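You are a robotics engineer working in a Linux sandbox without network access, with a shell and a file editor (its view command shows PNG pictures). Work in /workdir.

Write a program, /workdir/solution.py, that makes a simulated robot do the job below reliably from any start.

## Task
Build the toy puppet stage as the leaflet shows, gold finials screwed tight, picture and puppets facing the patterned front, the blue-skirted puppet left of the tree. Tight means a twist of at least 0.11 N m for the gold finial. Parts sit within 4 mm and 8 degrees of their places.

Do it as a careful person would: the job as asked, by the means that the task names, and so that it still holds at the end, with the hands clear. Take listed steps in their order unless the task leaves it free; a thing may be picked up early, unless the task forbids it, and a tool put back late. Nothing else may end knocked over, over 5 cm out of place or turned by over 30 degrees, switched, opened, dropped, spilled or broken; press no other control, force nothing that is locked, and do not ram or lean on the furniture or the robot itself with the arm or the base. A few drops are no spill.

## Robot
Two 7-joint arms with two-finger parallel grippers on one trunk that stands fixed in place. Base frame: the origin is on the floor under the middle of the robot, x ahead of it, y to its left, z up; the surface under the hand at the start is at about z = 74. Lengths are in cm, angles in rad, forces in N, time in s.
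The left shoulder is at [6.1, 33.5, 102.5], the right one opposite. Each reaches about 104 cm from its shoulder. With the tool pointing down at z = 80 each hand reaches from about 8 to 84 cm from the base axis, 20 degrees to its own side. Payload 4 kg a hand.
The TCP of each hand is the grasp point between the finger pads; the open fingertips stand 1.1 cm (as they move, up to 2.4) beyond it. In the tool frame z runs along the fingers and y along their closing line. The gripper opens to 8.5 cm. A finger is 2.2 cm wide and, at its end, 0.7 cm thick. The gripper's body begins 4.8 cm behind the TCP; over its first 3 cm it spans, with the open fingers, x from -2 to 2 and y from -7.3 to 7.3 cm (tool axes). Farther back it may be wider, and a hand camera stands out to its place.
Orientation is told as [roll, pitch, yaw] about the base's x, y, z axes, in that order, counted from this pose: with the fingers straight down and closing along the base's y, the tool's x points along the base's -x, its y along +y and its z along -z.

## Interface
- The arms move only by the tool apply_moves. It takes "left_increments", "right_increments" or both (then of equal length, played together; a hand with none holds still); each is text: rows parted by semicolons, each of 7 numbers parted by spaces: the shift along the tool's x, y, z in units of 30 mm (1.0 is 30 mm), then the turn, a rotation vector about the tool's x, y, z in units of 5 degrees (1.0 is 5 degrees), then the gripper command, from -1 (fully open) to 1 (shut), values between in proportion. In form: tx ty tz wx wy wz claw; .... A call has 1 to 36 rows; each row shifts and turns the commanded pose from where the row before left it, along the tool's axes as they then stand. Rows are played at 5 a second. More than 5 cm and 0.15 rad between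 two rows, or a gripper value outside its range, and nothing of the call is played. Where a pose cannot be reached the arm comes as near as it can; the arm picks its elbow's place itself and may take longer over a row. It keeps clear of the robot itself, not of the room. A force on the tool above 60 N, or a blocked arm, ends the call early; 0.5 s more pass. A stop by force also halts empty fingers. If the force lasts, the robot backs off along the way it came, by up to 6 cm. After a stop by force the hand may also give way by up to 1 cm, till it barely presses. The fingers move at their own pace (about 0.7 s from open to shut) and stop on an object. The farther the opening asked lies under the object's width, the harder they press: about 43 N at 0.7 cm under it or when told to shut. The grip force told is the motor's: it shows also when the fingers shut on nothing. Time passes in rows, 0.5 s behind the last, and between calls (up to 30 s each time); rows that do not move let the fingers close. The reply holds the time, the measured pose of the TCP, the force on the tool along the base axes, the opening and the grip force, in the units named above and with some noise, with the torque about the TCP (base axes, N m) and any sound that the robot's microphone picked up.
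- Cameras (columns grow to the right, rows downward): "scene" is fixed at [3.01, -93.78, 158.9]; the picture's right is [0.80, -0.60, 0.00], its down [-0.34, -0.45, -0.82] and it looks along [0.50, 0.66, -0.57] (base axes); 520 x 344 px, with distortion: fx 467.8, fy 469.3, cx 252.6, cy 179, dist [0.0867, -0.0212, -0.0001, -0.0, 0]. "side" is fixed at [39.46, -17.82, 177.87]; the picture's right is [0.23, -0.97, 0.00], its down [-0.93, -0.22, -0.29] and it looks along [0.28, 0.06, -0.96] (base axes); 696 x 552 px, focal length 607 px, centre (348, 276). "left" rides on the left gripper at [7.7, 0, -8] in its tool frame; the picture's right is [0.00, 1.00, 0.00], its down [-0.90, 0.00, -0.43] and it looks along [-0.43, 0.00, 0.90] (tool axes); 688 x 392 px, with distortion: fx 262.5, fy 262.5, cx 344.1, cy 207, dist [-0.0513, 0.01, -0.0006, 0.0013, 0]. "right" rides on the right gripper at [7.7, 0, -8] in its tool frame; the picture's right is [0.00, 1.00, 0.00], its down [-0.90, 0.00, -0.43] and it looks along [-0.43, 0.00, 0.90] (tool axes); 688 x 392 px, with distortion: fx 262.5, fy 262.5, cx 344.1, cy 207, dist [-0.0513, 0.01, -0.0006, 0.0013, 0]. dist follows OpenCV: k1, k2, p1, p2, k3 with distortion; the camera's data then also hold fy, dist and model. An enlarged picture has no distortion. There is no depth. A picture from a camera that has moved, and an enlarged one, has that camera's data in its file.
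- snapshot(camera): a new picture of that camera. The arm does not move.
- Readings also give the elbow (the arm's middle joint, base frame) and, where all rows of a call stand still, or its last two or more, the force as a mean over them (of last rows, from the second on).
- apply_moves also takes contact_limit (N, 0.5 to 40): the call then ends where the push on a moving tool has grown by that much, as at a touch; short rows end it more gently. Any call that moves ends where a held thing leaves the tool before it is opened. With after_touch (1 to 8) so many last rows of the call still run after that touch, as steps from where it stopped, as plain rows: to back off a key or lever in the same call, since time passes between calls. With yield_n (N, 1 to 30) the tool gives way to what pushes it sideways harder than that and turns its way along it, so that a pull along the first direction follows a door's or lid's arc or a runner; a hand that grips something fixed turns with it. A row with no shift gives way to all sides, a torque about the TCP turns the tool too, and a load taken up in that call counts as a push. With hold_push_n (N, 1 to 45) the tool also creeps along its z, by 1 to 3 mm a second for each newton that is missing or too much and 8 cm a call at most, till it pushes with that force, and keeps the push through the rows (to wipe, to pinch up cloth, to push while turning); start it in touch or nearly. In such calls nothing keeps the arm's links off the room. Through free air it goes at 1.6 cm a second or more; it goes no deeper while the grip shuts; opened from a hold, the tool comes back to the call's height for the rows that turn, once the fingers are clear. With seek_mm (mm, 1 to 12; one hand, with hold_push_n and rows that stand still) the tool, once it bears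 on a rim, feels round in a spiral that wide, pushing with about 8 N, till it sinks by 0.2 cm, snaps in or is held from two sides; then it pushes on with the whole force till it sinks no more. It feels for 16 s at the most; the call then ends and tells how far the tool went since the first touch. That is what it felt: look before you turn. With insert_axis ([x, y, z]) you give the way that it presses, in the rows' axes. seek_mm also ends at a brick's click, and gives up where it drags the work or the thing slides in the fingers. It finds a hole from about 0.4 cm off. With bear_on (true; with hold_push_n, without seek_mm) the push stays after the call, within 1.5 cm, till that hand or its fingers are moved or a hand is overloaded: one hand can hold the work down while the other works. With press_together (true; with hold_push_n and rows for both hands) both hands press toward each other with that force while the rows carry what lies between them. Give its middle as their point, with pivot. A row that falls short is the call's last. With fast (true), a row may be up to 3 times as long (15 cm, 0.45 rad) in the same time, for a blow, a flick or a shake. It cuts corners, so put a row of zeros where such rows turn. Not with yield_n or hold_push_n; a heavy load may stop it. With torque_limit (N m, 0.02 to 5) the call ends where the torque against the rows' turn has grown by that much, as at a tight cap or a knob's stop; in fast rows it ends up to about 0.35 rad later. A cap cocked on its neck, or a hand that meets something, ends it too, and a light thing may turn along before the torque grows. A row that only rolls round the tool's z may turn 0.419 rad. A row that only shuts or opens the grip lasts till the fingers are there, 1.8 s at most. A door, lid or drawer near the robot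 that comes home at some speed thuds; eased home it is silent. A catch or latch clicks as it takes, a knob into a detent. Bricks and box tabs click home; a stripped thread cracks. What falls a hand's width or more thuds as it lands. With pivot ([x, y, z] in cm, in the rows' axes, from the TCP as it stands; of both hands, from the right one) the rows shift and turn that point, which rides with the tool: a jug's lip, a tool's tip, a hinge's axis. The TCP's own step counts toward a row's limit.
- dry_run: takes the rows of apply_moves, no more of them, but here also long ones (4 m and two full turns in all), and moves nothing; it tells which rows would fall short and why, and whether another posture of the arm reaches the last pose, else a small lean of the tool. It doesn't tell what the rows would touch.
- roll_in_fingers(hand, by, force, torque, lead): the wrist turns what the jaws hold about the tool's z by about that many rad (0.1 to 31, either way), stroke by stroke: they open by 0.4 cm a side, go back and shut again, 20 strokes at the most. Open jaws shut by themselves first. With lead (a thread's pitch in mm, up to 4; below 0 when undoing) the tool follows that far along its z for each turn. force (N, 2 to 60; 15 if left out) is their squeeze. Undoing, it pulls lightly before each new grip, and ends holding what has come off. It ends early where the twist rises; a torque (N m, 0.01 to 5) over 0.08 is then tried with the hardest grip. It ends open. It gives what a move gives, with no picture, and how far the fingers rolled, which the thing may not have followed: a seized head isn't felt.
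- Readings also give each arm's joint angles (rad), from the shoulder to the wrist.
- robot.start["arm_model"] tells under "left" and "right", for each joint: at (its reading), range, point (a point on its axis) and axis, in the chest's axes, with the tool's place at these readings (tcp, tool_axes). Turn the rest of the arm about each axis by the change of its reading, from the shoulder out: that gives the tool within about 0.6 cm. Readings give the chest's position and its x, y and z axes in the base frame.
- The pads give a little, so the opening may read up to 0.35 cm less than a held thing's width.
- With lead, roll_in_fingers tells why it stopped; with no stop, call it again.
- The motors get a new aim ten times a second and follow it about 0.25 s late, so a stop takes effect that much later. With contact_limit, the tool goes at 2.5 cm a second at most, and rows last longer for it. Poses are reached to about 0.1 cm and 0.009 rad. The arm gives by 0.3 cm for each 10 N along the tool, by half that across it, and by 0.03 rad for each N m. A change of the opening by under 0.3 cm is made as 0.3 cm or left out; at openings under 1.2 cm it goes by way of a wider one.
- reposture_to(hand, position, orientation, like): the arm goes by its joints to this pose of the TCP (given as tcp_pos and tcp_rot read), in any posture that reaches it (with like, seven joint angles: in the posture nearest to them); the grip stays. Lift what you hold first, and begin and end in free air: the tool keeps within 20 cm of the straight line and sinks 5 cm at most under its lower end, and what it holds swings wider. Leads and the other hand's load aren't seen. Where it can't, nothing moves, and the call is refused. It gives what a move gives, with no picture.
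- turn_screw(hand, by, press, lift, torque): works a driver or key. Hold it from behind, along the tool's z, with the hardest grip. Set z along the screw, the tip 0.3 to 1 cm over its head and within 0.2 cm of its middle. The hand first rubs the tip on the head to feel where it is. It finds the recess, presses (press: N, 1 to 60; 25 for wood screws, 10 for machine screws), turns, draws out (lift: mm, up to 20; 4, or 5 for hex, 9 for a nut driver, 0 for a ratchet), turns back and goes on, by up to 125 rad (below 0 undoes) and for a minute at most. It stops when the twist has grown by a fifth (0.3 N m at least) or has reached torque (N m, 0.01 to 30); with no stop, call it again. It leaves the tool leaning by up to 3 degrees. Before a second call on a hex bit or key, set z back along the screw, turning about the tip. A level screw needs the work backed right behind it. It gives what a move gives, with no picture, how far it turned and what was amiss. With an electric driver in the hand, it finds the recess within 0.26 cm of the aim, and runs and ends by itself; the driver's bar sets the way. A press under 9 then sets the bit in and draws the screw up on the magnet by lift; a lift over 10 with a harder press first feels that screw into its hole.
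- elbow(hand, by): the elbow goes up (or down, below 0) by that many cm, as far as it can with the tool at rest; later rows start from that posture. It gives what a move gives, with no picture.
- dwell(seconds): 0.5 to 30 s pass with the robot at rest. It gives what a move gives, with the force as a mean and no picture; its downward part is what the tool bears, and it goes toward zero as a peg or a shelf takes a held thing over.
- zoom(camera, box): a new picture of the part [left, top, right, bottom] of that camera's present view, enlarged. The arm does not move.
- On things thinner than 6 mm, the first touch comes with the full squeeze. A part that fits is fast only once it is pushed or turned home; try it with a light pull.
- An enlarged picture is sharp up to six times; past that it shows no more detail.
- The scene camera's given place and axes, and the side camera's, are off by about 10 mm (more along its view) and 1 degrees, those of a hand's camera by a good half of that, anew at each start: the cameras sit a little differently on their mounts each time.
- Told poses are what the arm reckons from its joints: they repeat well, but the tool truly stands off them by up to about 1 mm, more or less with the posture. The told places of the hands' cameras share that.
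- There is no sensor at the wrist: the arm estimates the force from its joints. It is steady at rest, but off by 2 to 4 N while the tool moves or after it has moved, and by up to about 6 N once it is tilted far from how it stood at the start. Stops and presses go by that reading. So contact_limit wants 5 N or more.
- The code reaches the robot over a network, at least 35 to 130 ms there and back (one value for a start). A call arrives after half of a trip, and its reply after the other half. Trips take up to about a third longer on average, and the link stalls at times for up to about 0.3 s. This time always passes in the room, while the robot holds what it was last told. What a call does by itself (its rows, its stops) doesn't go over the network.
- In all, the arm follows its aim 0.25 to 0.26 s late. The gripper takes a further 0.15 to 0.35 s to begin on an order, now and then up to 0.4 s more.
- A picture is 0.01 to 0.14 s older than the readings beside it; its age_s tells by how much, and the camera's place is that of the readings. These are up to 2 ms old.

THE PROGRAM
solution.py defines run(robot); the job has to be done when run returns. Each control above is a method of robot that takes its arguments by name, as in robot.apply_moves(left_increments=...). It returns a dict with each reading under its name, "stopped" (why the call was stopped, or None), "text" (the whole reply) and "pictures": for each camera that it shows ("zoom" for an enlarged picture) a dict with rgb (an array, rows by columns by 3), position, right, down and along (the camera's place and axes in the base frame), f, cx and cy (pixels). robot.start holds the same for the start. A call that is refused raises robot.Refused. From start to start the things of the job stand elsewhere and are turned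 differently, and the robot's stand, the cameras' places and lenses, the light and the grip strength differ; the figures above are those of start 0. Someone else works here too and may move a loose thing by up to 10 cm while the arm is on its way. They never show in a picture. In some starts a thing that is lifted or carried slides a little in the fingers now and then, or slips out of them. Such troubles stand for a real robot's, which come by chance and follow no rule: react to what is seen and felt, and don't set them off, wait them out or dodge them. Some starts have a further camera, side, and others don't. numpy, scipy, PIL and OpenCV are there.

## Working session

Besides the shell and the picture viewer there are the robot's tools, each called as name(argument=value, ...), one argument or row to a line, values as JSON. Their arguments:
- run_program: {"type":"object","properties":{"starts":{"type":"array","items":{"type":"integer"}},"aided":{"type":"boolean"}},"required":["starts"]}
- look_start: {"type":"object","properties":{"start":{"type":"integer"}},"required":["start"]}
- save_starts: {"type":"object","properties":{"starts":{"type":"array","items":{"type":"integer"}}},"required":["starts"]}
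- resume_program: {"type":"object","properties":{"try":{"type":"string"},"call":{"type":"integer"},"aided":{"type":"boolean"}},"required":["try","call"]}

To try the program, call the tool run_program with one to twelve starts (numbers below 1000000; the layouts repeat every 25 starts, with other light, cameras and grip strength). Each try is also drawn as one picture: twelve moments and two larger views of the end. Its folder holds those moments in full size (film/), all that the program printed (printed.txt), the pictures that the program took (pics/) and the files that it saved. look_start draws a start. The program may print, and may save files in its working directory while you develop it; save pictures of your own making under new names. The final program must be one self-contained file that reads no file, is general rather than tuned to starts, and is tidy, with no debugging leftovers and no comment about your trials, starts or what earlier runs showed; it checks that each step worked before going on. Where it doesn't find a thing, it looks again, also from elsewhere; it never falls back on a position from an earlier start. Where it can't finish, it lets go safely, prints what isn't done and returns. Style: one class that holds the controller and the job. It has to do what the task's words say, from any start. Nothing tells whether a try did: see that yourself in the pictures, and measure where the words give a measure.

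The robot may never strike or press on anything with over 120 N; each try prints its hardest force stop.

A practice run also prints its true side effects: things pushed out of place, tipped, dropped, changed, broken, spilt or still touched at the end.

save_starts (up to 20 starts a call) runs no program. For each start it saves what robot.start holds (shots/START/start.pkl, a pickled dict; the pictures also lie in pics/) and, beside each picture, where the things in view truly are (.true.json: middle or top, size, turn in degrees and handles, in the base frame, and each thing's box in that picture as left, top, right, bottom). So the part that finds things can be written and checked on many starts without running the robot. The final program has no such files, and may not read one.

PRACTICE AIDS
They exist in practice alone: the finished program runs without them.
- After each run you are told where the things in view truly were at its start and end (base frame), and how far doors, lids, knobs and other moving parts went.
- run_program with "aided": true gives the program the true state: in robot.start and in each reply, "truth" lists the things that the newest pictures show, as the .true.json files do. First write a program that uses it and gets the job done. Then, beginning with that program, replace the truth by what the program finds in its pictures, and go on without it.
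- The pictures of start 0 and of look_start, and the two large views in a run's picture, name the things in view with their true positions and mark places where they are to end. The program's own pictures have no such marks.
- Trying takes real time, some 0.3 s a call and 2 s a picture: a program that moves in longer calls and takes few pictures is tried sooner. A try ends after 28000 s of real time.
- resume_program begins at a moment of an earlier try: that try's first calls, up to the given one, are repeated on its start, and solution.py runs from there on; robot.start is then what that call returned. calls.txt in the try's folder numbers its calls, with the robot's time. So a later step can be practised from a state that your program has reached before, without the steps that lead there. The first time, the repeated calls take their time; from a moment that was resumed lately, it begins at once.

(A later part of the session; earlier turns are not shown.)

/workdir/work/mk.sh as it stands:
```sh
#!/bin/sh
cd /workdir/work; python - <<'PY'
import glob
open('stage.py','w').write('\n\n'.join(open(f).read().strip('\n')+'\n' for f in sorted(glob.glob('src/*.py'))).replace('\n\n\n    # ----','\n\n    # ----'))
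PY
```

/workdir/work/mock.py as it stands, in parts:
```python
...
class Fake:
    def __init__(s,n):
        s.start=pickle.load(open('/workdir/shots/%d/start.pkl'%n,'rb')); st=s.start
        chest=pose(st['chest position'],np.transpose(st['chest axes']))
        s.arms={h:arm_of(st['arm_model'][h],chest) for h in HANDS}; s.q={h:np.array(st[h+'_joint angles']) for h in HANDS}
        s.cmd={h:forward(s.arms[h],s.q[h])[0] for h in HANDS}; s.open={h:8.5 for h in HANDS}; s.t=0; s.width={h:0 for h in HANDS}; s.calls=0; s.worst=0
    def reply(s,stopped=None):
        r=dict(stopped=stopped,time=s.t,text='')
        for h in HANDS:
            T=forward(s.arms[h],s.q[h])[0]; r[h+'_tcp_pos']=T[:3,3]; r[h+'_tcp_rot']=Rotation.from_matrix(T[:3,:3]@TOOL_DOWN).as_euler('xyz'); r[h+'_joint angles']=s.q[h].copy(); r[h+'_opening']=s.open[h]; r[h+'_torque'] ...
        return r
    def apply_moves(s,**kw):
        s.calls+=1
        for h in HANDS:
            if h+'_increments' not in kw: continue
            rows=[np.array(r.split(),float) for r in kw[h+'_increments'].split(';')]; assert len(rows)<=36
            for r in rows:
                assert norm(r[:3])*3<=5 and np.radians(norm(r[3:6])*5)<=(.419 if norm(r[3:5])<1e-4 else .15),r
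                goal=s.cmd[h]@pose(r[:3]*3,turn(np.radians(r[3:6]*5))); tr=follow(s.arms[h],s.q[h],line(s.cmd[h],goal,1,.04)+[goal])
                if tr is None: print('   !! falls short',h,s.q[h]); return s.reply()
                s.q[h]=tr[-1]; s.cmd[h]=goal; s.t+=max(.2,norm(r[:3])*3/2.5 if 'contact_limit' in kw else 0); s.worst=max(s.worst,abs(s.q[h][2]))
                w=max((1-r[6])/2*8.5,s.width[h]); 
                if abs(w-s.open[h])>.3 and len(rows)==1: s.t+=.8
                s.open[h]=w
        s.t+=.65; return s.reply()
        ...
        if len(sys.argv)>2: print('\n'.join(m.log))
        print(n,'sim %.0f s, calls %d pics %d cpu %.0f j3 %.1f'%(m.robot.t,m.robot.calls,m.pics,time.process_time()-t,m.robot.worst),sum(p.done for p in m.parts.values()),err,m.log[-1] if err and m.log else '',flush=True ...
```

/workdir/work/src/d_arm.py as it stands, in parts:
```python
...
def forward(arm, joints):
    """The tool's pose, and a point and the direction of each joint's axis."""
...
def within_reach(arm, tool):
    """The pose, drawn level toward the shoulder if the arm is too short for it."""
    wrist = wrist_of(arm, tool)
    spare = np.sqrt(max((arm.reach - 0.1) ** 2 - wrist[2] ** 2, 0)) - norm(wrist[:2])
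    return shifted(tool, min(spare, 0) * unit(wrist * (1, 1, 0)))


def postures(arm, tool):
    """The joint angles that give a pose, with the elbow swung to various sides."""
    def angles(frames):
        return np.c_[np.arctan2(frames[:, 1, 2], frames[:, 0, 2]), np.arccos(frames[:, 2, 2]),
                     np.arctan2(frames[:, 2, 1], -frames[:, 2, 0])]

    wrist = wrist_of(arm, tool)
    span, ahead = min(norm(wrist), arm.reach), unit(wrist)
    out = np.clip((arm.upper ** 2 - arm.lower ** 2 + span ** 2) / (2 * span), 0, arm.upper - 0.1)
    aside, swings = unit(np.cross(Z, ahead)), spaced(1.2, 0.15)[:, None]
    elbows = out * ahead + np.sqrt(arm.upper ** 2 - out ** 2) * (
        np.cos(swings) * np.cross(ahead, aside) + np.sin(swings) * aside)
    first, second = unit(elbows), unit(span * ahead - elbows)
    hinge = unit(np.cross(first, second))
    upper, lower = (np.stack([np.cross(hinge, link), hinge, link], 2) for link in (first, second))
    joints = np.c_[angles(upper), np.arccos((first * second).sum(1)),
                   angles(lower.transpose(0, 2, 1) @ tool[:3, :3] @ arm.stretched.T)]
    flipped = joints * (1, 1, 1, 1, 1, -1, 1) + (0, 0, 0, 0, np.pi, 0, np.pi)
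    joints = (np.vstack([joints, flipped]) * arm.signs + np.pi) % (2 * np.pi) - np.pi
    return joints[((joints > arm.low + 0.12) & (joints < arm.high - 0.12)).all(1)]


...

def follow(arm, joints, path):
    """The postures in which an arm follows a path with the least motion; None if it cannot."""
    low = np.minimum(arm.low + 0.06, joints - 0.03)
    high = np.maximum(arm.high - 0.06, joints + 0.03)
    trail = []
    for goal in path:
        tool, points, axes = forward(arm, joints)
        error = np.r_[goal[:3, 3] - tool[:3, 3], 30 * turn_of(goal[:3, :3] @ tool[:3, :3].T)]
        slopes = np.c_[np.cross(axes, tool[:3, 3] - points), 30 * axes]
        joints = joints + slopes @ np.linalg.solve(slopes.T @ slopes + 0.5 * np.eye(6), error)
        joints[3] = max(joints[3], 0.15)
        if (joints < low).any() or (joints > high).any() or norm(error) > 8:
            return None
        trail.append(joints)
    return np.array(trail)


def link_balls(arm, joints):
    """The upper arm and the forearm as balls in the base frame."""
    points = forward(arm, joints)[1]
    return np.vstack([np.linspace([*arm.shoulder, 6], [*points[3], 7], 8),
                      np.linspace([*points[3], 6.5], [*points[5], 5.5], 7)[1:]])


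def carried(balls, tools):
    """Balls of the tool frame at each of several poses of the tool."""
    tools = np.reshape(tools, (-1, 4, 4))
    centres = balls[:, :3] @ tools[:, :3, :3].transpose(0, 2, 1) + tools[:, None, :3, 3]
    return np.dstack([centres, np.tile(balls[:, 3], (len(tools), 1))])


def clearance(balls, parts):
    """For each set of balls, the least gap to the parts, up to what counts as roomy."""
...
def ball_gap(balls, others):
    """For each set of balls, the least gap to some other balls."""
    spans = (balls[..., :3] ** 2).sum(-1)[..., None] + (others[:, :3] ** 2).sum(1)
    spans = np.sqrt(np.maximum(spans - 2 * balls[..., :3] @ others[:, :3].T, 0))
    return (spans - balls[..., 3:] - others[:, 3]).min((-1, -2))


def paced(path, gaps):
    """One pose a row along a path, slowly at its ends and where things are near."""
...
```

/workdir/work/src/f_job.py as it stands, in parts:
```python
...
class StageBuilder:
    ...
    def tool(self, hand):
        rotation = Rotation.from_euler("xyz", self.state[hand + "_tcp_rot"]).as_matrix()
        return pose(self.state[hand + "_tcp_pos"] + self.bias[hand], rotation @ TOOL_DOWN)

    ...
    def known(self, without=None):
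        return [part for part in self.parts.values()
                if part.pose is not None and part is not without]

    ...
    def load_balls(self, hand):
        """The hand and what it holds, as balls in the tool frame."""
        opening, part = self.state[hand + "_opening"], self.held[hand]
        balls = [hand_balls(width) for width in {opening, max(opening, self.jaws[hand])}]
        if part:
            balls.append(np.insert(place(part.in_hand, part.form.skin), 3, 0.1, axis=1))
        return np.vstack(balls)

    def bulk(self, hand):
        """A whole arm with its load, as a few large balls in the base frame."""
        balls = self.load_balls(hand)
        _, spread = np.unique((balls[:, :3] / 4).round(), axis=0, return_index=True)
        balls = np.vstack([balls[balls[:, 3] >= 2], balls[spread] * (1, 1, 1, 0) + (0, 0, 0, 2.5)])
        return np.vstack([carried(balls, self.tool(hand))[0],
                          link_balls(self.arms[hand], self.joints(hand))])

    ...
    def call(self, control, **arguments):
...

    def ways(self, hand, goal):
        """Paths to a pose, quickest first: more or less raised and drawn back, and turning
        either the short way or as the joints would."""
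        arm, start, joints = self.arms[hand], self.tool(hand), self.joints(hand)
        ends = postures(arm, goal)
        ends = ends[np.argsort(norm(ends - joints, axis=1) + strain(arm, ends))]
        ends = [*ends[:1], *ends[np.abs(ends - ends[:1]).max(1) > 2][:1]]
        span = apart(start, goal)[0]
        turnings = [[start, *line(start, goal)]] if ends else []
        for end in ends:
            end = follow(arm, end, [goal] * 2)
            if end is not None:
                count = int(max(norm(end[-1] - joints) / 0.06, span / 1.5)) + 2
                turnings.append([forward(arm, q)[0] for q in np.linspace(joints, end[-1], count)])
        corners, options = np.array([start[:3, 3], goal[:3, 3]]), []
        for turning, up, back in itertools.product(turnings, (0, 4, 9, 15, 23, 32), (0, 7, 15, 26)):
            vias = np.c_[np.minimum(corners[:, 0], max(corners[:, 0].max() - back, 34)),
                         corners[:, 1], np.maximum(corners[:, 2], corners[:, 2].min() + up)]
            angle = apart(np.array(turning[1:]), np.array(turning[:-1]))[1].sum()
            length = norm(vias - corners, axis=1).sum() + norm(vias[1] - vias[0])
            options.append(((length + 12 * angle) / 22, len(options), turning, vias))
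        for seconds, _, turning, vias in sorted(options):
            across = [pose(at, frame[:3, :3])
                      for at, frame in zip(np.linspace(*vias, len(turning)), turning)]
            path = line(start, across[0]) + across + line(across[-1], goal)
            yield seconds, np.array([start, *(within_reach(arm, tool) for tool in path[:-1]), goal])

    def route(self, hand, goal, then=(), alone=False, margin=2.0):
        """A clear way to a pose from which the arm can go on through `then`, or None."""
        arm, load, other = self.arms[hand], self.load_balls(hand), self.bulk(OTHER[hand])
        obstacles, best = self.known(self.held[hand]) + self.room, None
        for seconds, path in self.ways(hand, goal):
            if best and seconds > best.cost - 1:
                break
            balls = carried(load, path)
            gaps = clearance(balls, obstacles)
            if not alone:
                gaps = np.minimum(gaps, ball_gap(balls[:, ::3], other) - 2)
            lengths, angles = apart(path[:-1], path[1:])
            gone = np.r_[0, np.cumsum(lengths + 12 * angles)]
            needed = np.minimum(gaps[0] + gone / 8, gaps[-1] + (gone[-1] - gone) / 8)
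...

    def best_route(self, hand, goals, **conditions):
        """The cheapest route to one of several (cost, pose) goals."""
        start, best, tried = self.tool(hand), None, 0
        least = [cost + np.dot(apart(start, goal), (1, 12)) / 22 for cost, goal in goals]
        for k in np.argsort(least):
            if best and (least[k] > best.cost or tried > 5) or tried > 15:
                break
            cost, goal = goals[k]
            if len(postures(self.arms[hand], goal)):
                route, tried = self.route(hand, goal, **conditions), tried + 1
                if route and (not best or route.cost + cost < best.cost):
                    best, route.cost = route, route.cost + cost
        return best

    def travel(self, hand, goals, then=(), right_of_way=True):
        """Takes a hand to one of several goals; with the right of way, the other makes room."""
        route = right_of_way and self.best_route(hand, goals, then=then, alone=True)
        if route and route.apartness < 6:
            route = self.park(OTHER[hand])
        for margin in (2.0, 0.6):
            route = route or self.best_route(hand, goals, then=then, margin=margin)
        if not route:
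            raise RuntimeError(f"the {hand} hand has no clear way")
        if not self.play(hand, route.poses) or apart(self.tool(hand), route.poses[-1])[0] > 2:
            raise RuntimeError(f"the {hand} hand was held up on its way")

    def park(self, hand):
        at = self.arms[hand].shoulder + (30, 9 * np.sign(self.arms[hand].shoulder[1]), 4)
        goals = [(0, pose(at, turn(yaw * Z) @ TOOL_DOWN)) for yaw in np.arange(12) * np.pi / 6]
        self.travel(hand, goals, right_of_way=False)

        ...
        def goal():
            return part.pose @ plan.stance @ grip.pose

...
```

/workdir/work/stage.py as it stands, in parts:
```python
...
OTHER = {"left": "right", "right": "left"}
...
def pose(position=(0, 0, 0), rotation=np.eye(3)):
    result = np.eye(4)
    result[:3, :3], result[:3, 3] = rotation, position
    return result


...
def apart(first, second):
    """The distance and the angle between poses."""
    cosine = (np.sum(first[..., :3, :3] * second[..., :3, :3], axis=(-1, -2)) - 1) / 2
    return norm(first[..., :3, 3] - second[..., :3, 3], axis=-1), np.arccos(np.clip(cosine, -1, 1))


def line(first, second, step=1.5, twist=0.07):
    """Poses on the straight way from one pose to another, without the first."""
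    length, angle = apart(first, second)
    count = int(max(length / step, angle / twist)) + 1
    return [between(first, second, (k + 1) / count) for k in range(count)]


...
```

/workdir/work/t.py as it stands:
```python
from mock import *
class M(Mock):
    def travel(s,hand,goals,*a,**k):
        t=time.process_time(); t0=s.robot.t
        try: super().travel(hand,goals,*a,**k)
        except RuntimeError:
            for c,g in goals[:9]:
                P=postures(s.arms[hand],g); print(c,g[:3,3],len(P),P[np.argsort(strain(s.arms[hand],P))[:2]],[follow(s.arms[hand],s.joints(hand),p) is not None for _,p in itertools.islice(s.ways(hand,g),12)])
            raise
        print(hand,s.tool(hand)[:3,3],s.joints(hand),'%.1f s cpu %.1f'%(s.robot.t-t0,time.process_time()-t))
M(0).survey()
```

```bash
cd /workdir/work && export OMP_NUM_THREADS=1 OPENBLAS_NUM_THREADS=1; python - <<'EOF'
d=open('src/d_arm.py').read()
old=d[d.index("    flipped = joints * (1, 1, 1, 1, 1, -1, 1)"):d.index("def follow(")]
new='''    for first in (0, 4):
        flipped = joints.copy()
        flipped[:, first:first + 3] = joints[:, first:first + 3] * (1, -1, 1) + (np.pi, 0, np.pi)
        joints = np.vstack([joints, flipped])
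    joints = (joints * arm.signs + np.pi) % (2 * np.pi) - np.pi
    return joints[((joints > arm.low + 0.12) & (joints < arm.high - 0.12)).all(1)]


def elbow_swing(joints):
    return np.abs(np.sin(joints[..., 1]) * np.sin(joints[..., 2]))


def strain(arm, joints):
    """A cost for postures near the joints' stops, twisted, or with the elbow swung far out."""
    room = np.minimum(joints - arm.low, arm.high - joints)[..., [0, 1, 2, 4, 5, 6]]
    return ((10 * np.maximum(0.5 - room, 0) ** 2).sum(-1) + 2 * elbow_swing(joints) ** 2
            + 0.3 * (np.maximum(np.abs(joints[..., [0, 2, 4]]) - 1.3, 0) ** 2).sum(-1))


'''
d=d.replace(old,new); open('src/d_arm.py','w').write(d)
f=open('src/f_job.py').read()
old=f[f.index("    def ways(self"):f.index("    def best_route(")]
new='''    def ways(self, hand, goal):
        """Paths to a pose, quickest first: more or less raised and drawn back, and turning
        either the short way or as the joints would."""
        arm, start, joints = self.arms[hand], self.tool(hand), self.joints(hand)

        def laid(turning, vias):
            across = [pose(at, frame[:3, :3])
                      for at, frame in zip(np.linspace(*vias, len(turning)), turning)]
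            path = line(start, across[0]) + across + line(across[-1], goal)
            return np.array([start, *(within_reach(arm, tool) for tool in path[:-1]), goal])

        ends = postures(arm, goal)
        ends = ends[np.argsort(norm(ends - joints, axis=1) + 2 * strain(arm, ends))]
        corners, turnings = np.array([start[:3, 3], goal[:3, 3]]), [[start, *line(start, goal)]]
        for end in [*ends[:1], *ends[np.abs(ends - ends[:1])[:, 4:].max(1) > 2.5][:1]]:
            end = follow(arm, end, [goal] * 2)
            if end is not None:
                count = int(max(norm(end[-1] - joints) / 0.07, apart(start, goal)[0] / 1.5)) + 2
                turnings.append([forward(arm, q)[0] for q in np.linspace(joints, end[-1], count)])
        options = []
        for turning in turnings:
            trail = follow(arm, joints, laid(turning, corners))
            if trail is None:
                continue
            angle = apart(np.array(turning[1:]), np.array(turning[:-1]))[1].sum()
            for up, back in itertools.product((0, 4, 9, 15, 23, 32), (0, 7, 15, 26)):
                vias = np.c_[np.minimum(corners[:, 0], max(corners[:, 0].max() - back, 36)),
                             corners[:, 1], np.maximum(corners[:, 2], corners[:, 2].min() + up)]
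                length = norm(vias - corners, axis=1).sum() + norm(vias[1] - vias[0])
                cost = (length + 18 * angle) / 22 + 2 * strain(arm, trail[-1])
                if all(abs(cost - option[0]) > 0.02 for option in options):
                    options.append((cost, turning, vias))
            if strain(arm, trail[-1]) < 1:
                break
        for cost, turning, vias in sorted(options, key=lambda option: option[0]):
            yield cost, laid(turning, vias)

    def route(self, hand, goal, then=(), alone=False, margin=2.0):
        """A clear way to a pose from which the arm can go on through `then`, or None."""
        arm, load, other = self.arms[hand], self.load_balls(hand), self.bulk(OTHER[hand])
        obstacles, setbacks = self.known(self.held[hand]) + self.room, 0
        for cost, path in self.ways(hand, goal):
            balls = carried(load, path)
            gaps = clearance(balls, obstacles)
            if not alone:
                gaps = np.minimum(gaps, ball_gap(balls[:, ::3], other) - 2)
            if gaps[-1] < 0.3 or setbacks > 4:
                return None
            lengths, angles = apart(path[:-1], path[1:])
            gone = np.r_[0, np.cumsum(lengths + 12 * angles)]
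            needed = np.minimum(gaps[0] + gone / 8, gaps[-1] + (gone[-1] - gone) / 8)
            if (gaps < np.minimum(margin, needed - 0.3)).any():
                continue
            setbacks += 1
            trail = follow(arm, self.joints(hand), [*path, *then])
            if trail is None:
                continue
            links = np.array([link_balls(arm, joints) for joints in [*trail[::3], trail[-1]]])
            link_gaps = ball_gap(links, other)
            if clearance(links, obstacles).min() > margin and (
                    alone or link_gaps.min() > min(3, link_gaps[0] - 0.5)):
                hand_gaps = ball_gap(carried(load[::3], [*path, *then]), other)
                return Record(cost=cost, poses=paced(path, gaps),
                              apartness=min(link_gaps.min(), hand_gaps.min()))
        return None

'''
f=f.replace(old,new).replace("(1, 12)) / 22 for cost","(1, 18)) / 22 for cost").replace("self.arms[hand].shoulder + (30, 9 *","self.arms[hand].shoulder + (40, 9 *")
f=f.replace('''        route = right_of_way and self.best_route(''','''        if elbow_swing(self.joints(hand)) > 0.5:
            self.call("elbow", hand=hand, by=20)
        route = right_of_way and self.best_route(''')
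open('src/f_job.py','w').write(f)
m=open('mock.py').read()
m=m.replace("    def apply_moves(s","""    def elbow(s,hand,by):
        a=s.arms[hand]; q=s.q[hand]; s.t+=2; s.elbows+=1
        for _ in range(200):
            T,P,A=forward(a,q); J=np.c_[np.cross(A,T[:3,3]-P),30*A].T; n=np.linalg.svd(J)[2][-1]*.02
            up=[forward(a,q+k*n)[1][3,2]-P[3,2] for k in(1,-1)]
            if max(up)<.002: break
            t=follow(a,q+n*(1 if up[0]>up[1] else -1),[s.cmd[hand]])
            if t is None or (np.minimum(t[-1]-a.low,a.high-t[-1])<.07).any(): break
            q=t[-1]
        s.q[hand]=q; return s.reply()
    def apply_moves(s""").replace("s.worst=0","s.worst=0; s.elbows=0").replace("abs(s.q[h][2]))","elbow_swing(s.q[h]))").replace("j3 %.1f'%(","swing %.1f elbows %d'%(").replace("m.robot.worst)","m.robot.worst,m.robot.elbows)")
open('mock.py','w').write(m)
EOF
sh mk.sh; python t.py 2>&1 | cut -c1-250;  python mock.py [0] v
```

```text
left [ 47.56   14.999 114.353] [ 0.085  0.185 -0.51   1.401  0.242  1.353  2.538] 1.6 s cpu 0.0
right [ 47.124 -32.722 114.096] [-0.325  0.038 -0.46   1.571  0.182  1.26  -2.889] 10.1 s cpu 0.2
left [ 61.344   0.697 104.547] [ 0.114  0.673 -0.499  1.072 -0.036  1.158  2.25 ] 2.4 s cpu 0.0
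left [ 49.202 -10.999 101.3  ] [ 1.497  0.588  0.645  1.531  0.407  0.737 -1.263] 5.0 s cpu 0.1
left [ 43.354  -3.139 103.904] [ 1.99   0.441  1.216  1.896  0.211  0.536 -2.41 ] 3.0 s cpu 0.0
left [ 46.    42.   106.48] [ 0.622  0.41   1.253  1.544 -0.39   1.47  -1.449] 3.4 s cpu 0.2
right [ 61.351 -22.71  104.554] [-0.623  0.954 -1.494  1.209  0.669  1.381  2.111] 9.5 s cpu 0.2
right [ 49.186 -10.997 101.301] [ 1.884  0.508  1.557  2.115 -0.507  0.358 -0.096] 6.9 s cpu 0.1
right [ 43.348 -18.85  103.915] [ 2.217  0.536  2.221  2.333 -0.966  0.533 -0.717] 3.1 s cpu 0.0
right [ 46.   -42.   106.48] [ 0.646  0.438  1.316  1.545 -0.425  1.487 -0.888] 2.5 s cpu 0.1
left [ 47.56   14.999 114.353] [0.659 0.149 0.204 1.421 0.091 1.332 2.669] 9.1 s cpu 0.2
right [ 47.568 -35.004 114.367] [ 1.075  0.605  2.009  1.565 -0.766  1.638 -2.314] 3.5 s cpu 0.1
right post    left  cost  0.0 at [-0.5  0.  10. ] z [ 0.71 -0.   -0.71] cam [-0.7  0.  -0.7]  0.0s
      watch right az -150 el 14 d 30 seen [0.89] own 1  2.9s cpu 0.5
      watch right az -150 el 14 d 30 seen [0.89] own 2  1.1s cpu 0.3
left post     left  cost  0.0 at [ 0.5  0.  10. ] z [ 0.71 -0.   -0.71] cam [ 0.7 -0.   0.7]  0.0s
      watch right az -135 el 43 d 40 seen [0.83] own 0  2.9s cpu 0.7
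      watch right az -135 el 43 d 40 seen [0.83] own 1  1.1s cpu 0.6
backdrop      right cost  3.9 at [ 0.   1.2 12.6] z [-0.    0.5  -0.87] cam [-0.   0.9  0.5]  0.1s
      watch left az  180 el 14 d 30 seen [0.83, 0.83] own 1  3.8s cpu 0.7
      watch left az -180 el 14 d 30 seen [0.83, 0.83] own 2  1.0s cpu 0.4
gable         right cost  1.9 at [ 0.  -0.3  4.6] z [-0.    0.34 -0.94] cam [-0.   0.9  0.3]  0.0s
      watch left az  165 el 43 d 30 seen [0.83, 0.83] own 0  3.6s cpu 0.5
      watch left az  165 el 43 d 30 seen [0.83, 0.83] own 1  1.0s cpu 0.3
right finial  right cost  2.9 at [-0.4  0.   3. ] z [ 0.26 -0.   -0.97] cam [ 1.  -0.   0.3]  0.4s
      watch left az -180 el 29 d 30 seen [0.78] own 1  4.0s cpu 0.3
      watch left az -180 el 29 d 30 seen [0.78] own 2  1.0s cpu 0.2
0 sim 267 s, calls 102 pics 95 cpu 9 swing 0.8 elbows 3 4 RuntimeError('the right finial does not sit in its place') check<install<build<<module>       watch left az -180 el 29 d 30 seen [0.78] own 2  1.0s cpu 0.2
```

```bash
cd /workdir && ls -la . work work/src && wc -l work/src/*.py && cat work/mk.sh && cat work/src/a_geometry.py
```

```text
.:
total 32
drwxr-xr-x  7 agent agent 4096 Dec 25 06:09 .
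drwxr-xr-x 22 root  root  4096 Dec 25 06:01 ..
drwxr-xr-x  2 agent agent 4096 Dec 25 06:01 pics
drwxr-xr-x 21 agent agent 4096 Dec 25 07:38 runs
drwxr-xr-x 27 agent agent 4096 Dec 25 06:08 shots
-rw-r--r--  1 agent agent 1808 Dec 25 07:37 solution.py
drwxr-xr-x  3 agent agent 4096 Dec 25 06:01 start0
drwxr-xr-x  4 agent agent 4096 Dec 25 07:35 work

work:
total 19332
drwxr-xr-x 4 agent agent    4096 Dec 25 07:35 .
drwxr-xr-x 7 agent agent    4096 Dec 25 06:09 ..
drwxr-xr-x 2 agent agent    4096 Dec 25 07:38 __pycache__
-rw-r--r-- 1 agent agent    3572 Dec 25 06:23 arm.py
-rw-r--r-- 1 agent agent    3348 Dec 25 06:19 cal0.py
-rw-r--r-- 1 agent agent     336 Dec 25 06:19 cal_start0.npy
-rw-r--r-- 1 agent agent    6665 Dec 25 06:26 dev.py
-rw-r--r-- 1 agent agent 2964256 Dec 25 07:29 m.png
-rw-r--r-- 1 agent agent 1547358 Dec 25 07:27 m2.png
-rwxr-xr-x 1 agent agent     216 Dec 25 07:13 mk.sh
-rw-r--r-- 1 agent agent    5159 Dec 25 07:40 mock.py
-rw-r--r-- 1 agent agent     737 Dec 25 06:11 mont.py
-rw-r--r-- 1 agent agent     457 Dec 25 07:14 mount1.pkl
-rw-r--r-- 1 agent agent     457 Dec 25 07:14 mount12.pkl
-rw-r--r-- 1 agent agent     457 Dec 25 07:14 mount3.pkl
-rw-r--r-- 1 agent agent     457 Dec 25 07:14 mount7.pkl
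-rw-r--r-- 1 agent agent    3810 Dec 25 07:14 off.py
-rw-r--r-- 1 agent agent 3727309 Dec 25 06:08 side0.png
-rw-r--r-- 1 agent agent 3610163 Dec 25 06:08 side12.png
-rw-r--r-- 1 agent agent 3698720 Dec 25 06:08 side18.png
-rw-r--r-- 1 agent agent  644126 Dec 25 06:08 side24.png
-rw-r--r-- 1 agent agent 3391263 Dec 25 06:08 side6.png
drwxr-xr-x 2 agent agent    4096 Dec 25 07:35 src
-rw-r--r-- 1 agent agent   78581 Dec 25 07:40 stage.py
-rw-r--r-- 1 agent agent     605 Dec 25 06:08 summ.py
-rw-r--r-- 1 agent agent   36081 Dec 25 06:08 summ.txt
-rw-r--r-- 1 agent agent     575 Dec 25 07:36 t.py

work/src:
total 96
drwxr-xr-x 2 agent agent  4096 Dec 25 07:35 .
drwxr-xr-x 4 agent agent  4096 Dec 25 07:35 ..
-rw-r--r-- 1 agent agent  7787 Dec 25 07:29 a_geometry.py
-rw-r--r-- 1 agent agent  5448 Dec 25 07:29 b_kit.py
-rw-r--r-- 1 agent agent 15427 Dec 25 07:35 c_seeing.py
-rw-r--r-- 1 agent agent  8564 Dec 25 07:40 d_arm.py
-rw-r--r-- 1 agent agent  5576 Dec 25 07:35 e_plan.py
-rw-r--r-- 1 agent agent 35769 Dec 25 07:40 f_job.py
  193 work/src/a_geometry.py
  117 work/src/b_kit.py
  308 work/src/c_seeing.py
  171 work/src/d_arm.py
  107 work/src/e_plan.py
  675 work/src/f_job.py
 1571 total
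#!/bin/sh
cd /workdir/work; python - <<'PY'
import glob
open('stage.py','w').write('\n\n'.join(open(f).read().strip('\n')+'\n' for f in sorted(glob.glob('src/*.py'))).replace('\n\n\n    # ----','\n\n    # ----'))
PY
"""Builds the toy puppet stage in the order of its leaflet.

Every part is modelled as a few coloured convex pieces. A colour template finds a part in the
hand cameras' pictures and a fit of its outline measures it. While one hand holds a part over
its place, the other looks at both from two sides, so that only their offset has to be right.

Lengths are in cm. Poses are 4 x 4 matrices. A part's x points to its back, y to the left, z up.
"""
import itertools
from types import SimpleNamespace as Record

import cv2
import numpy as np
from numpy.linalg import inv, norm
from scipy.spatial import ConvexHull
from scipy.spatial.transform import Rotation

HANDS = ("left", "right")
OTHER = {"left": "right", "right": "left"}
X, Y, Z = np.eye(3)
TOOL_DOWN = np.diag([-1.0, 1.0, -1.0])
TABLE_Z = 74.0


# ---------------------------------------------------------------------------------- poses

def turn(vector):
    return cv2.Rodrigues(np.asarray(vector, float))[0]


def turn_of(matrix):
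    sine = (matrix[[2, 0, 1], [1, 2, 0]] - matrix[[1, 2, 0], [2, 0, 1]]) / 2
    cosine = (np.trace(matrix[:3, :3]) - 1) / 2
    if cosine < -0.99:
        return Rotation.from_matrix(matrix[:3, :3]).as_rotvec()
    return unit(sine) * np.arctan2(norm(sine), cosine)


def unit(vectors):
    return vectors / (norm(vectors, axis=-1, keepdims=True) + 1e-12)


def pose(position=(0, 0, 0), rotation=np.eye(3)):
    result = np.eye(4)
    result[:3, :3], result[:3, 3] = rotation, position
    return result


def shifted(frame, offset):
    return pose(offset) @ frame


def place(frame, points):
    return np.asarray(points, float) @ frame[:3, :3].T + frame[:3, 3]


def about(point, vector):
    """The motion that turns by a rotation vector about a point."""
    rotation = turn(vector)
    return pose(point - rotation @ point, rotation)


def between(first, second, share):
    step = turn_of(first[:3, :3].T @ second[:3, :3])
    return pose(first[:3, 3] + share * (second[:3, 3] - first[:3, 3]),
                first[:3, :3] @ turn(share * step))


def apart(first, second):
    """The distance and the angle between poses."""
    cosine = (np.sum(first[..., :3, :3] * second[..., :3, :3], axis=(-1, -2)) - 1) / 2
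    return norm(first[..., :3, 3] - second[..., :3, 3], axis=-1), np.arccos(np.clip(cosine, -1, 1))


def line(first, second, step=1.5, twist=0.07):
    """Poses on the straight way from one pose to another, without the first."""
    length, angle = apart(first, second)
    count = int(max(length / step, angle / twist)) + 1
    return [between(first, second, (k + 1) / count) for k in range(count)]


def heading(frame):
    return np.arctan2(frame[1, 0] - frame[0, 1], frame[0, 0] + frame[1, 1])


def upright(frame):
    return pose(frame[:3, 3], turn(heading(frame) * Z))


def spaced(reach, step):
    count = int(round(reach / step))
    return np.arange(-count, count + 1) * step


def grid(*axes):
    return np.stack(np.meshgrid(*axes, indexing="ij"), -1).reshape(-1, len(axes)).astype(float)


# --------------------------------------------------------------------------------- shapes

def block(x, y, z):
    """Corners of a box; a single number is a half width."""
    return grid(*[(-side, side) if np.isscalar(side) else side for side in (x, y, z)])


def lathe(profile, squash=1.0, shift=(0, 0, 0), count=16):
    """A body of revolution about z from (radius, height) pairs."""
    angles = np.arange(count) * 2 * np.pi / count
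    ring = np.c_[squash * np.cos(angles), np.sin(angles), 0 * angles] * (1 + 3.3 / count ** 2)
    return np.vstack([radius * ring + height * Z for radius, height in profile]) + shift


def plate(x, outline):
    """A prism along x from the (y, z) outline of its left half."""
    return np.array([(depth, side * y, z) for depth in x for y, z in outline for side in (1, -1)])


def limb(start, end, radius):
    ring = lathe([(radius, 0)], count=8)
    return np.vstack([ring + start, ring + end])


def piece(colour, points, role="solid", rounding=(0, 0, 0)):
    """A convex piece: a solid, paint on one, or the mouth of a hole in that colour."""
    return Record(colour=colour, points=points, role=role, rounding=rounding)


def shape(pieces, grain, **traits):
    """Gathers the faces and edges of a part's pieces. grain is the size of its details."""
    faces, starts, edges = [], [], []
    for index, item in enumerate(pieces):
        hull = ConvexHull(item.points)
        _, distinct = np.unique(hull.equations.round(5) + 0.0, axis=0, return_index=True)
        starts.append(len(faces))
        faces.extend(hull.equations[distinct])
        for one, neighbours in enumerate(hull.neighbors):
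            for corner, two in enumerate(neighbours):
                if one < two and norm(hull.equations[one] - hull.equations[two]) > 1e-5:
                    ends = item.points[np.delete(hull.simplices[one], corner)]
                    edges.append(np.r_[ends.ravel(), hull.equations[[one, two]].ravel(), index])
    edges = np.array(edges)
    corners = np.vstack([item.points for item in pieces])
    low, high = corners.min(0), corners.max(0)
    skin = np.vstack([np.linspace(edge[:3], edge[3:6], int(norm(edge[:3] - edge[3:6]) / 1.2) + 2)
                      for edge in edges])
    return Record(
        skin=skin[np.unique((skin / 0.7).round(), axis=0, return_index=True)[1]],
        faces=np.array(faces), starts=np.array(starts), ends=edges[:, :6].reshape(-1, 2, 3),
        sides=edges[:, 6:14].reshape(-1, 2, 4), owner=edges[:, 14].astype(int),
        colour=np.array([list(COLOURS).index(item.colour) for item in pieces]),
        hole=np.array([item.role == "hole" for item in pieces]),
        rounding=np.array([item.rounding for item in pieces]),
        low=np.array([item.points.min(0) for item in pieces]),
        high=np.array([item.points.max(0) for item in pieces]),
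        corners=corners[ConvexHull(corners).vertices], middle=(low + high) / 2,
        radius=norm(high - low) / 2, grain=grain, **traits)


def cast(form, origin, rays):
    """How far unit rays go before they meet a shape, and which piece they meet."""
    slope = rays @ form.faces[:, :3].T + 1e-12
    reach = -(form.faces[:, :3] @ origin + form.faces[:, 3]) / slope
    enter = np.maximum.reduceat(np.where(slope < 0, reach, -np.inf), form.starts, axis=1)
    leave = np.minimum.reduceat(np.where(slope > 0, reach, np.inf), form.starts, axis=1)
    enter[(enter > leave) | (enter < 0)] = np.inf
    return enter.min(1), enter.argmin(1)


def distance(form, points):
    """A close lower bound of the points' distances from a shape."""
    heights = points @ form.faces[:, :3].T + form.faces[:, 3]
    by_faces = np.maximum.reduceat(heights, form.starts, axis=1)
    outside = np.maximum(form.low - points[:, None], points[:, None] - form.high)
    by_boxes = norm(np.maximum(outside, 0), axis=2)
    return np.where(by_faces > 0, np.maximum(by_faces, by_boxes), by_faces).min(1)


# log(red / green), log(green / blue) and log(brightness) against the table: means, spreads
COLOURS = {
    "red": ((0.75, 0.08, -0.45), (0.22, 0.18, 0.6)),
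    "gold": ((0.17, 0.67, -0.2), (0.08, 0.22, 0.6)),
    "wood": ((0.12, 0.25, -0.05), (0.055, 0.09, 0.65)),
    "brown": ((0.235, 0.13, -0.45), (0.065, 0.08, 0.55)),
    "umber": ((0.3, 0.33, -0.9), (0.1, 0.15, 0.55)),
    "black": ((0.05, 0.05, -1.2), (0.1, 0.16, 0.35)),
    "green": ((-0.33, 0.28, -0.65), (0.14, 0.13, 0.55)),
    "lime": ((-0.18, 0.37, 0.15), (0.06, 0.14, 0.55)),
    "cream": ((0.0, 0.05, 0.35), (0.04, 0.06, 0.28)),
    "blue": ((-0.14, -0.28, -0.4), (0.09, 0.12, 0.5)),
    "paper": ((-0.03, -0.04, 0.6), (0.06, 0.09, 0.3)),
    "ink": ((0.15, 0.03, -0.65), (0.09, 0.1, 0.35)),
}
TONE, SPREAD = np.array(list(COLOURS.values()), np.float32).transpose(1, 0, 2)
```

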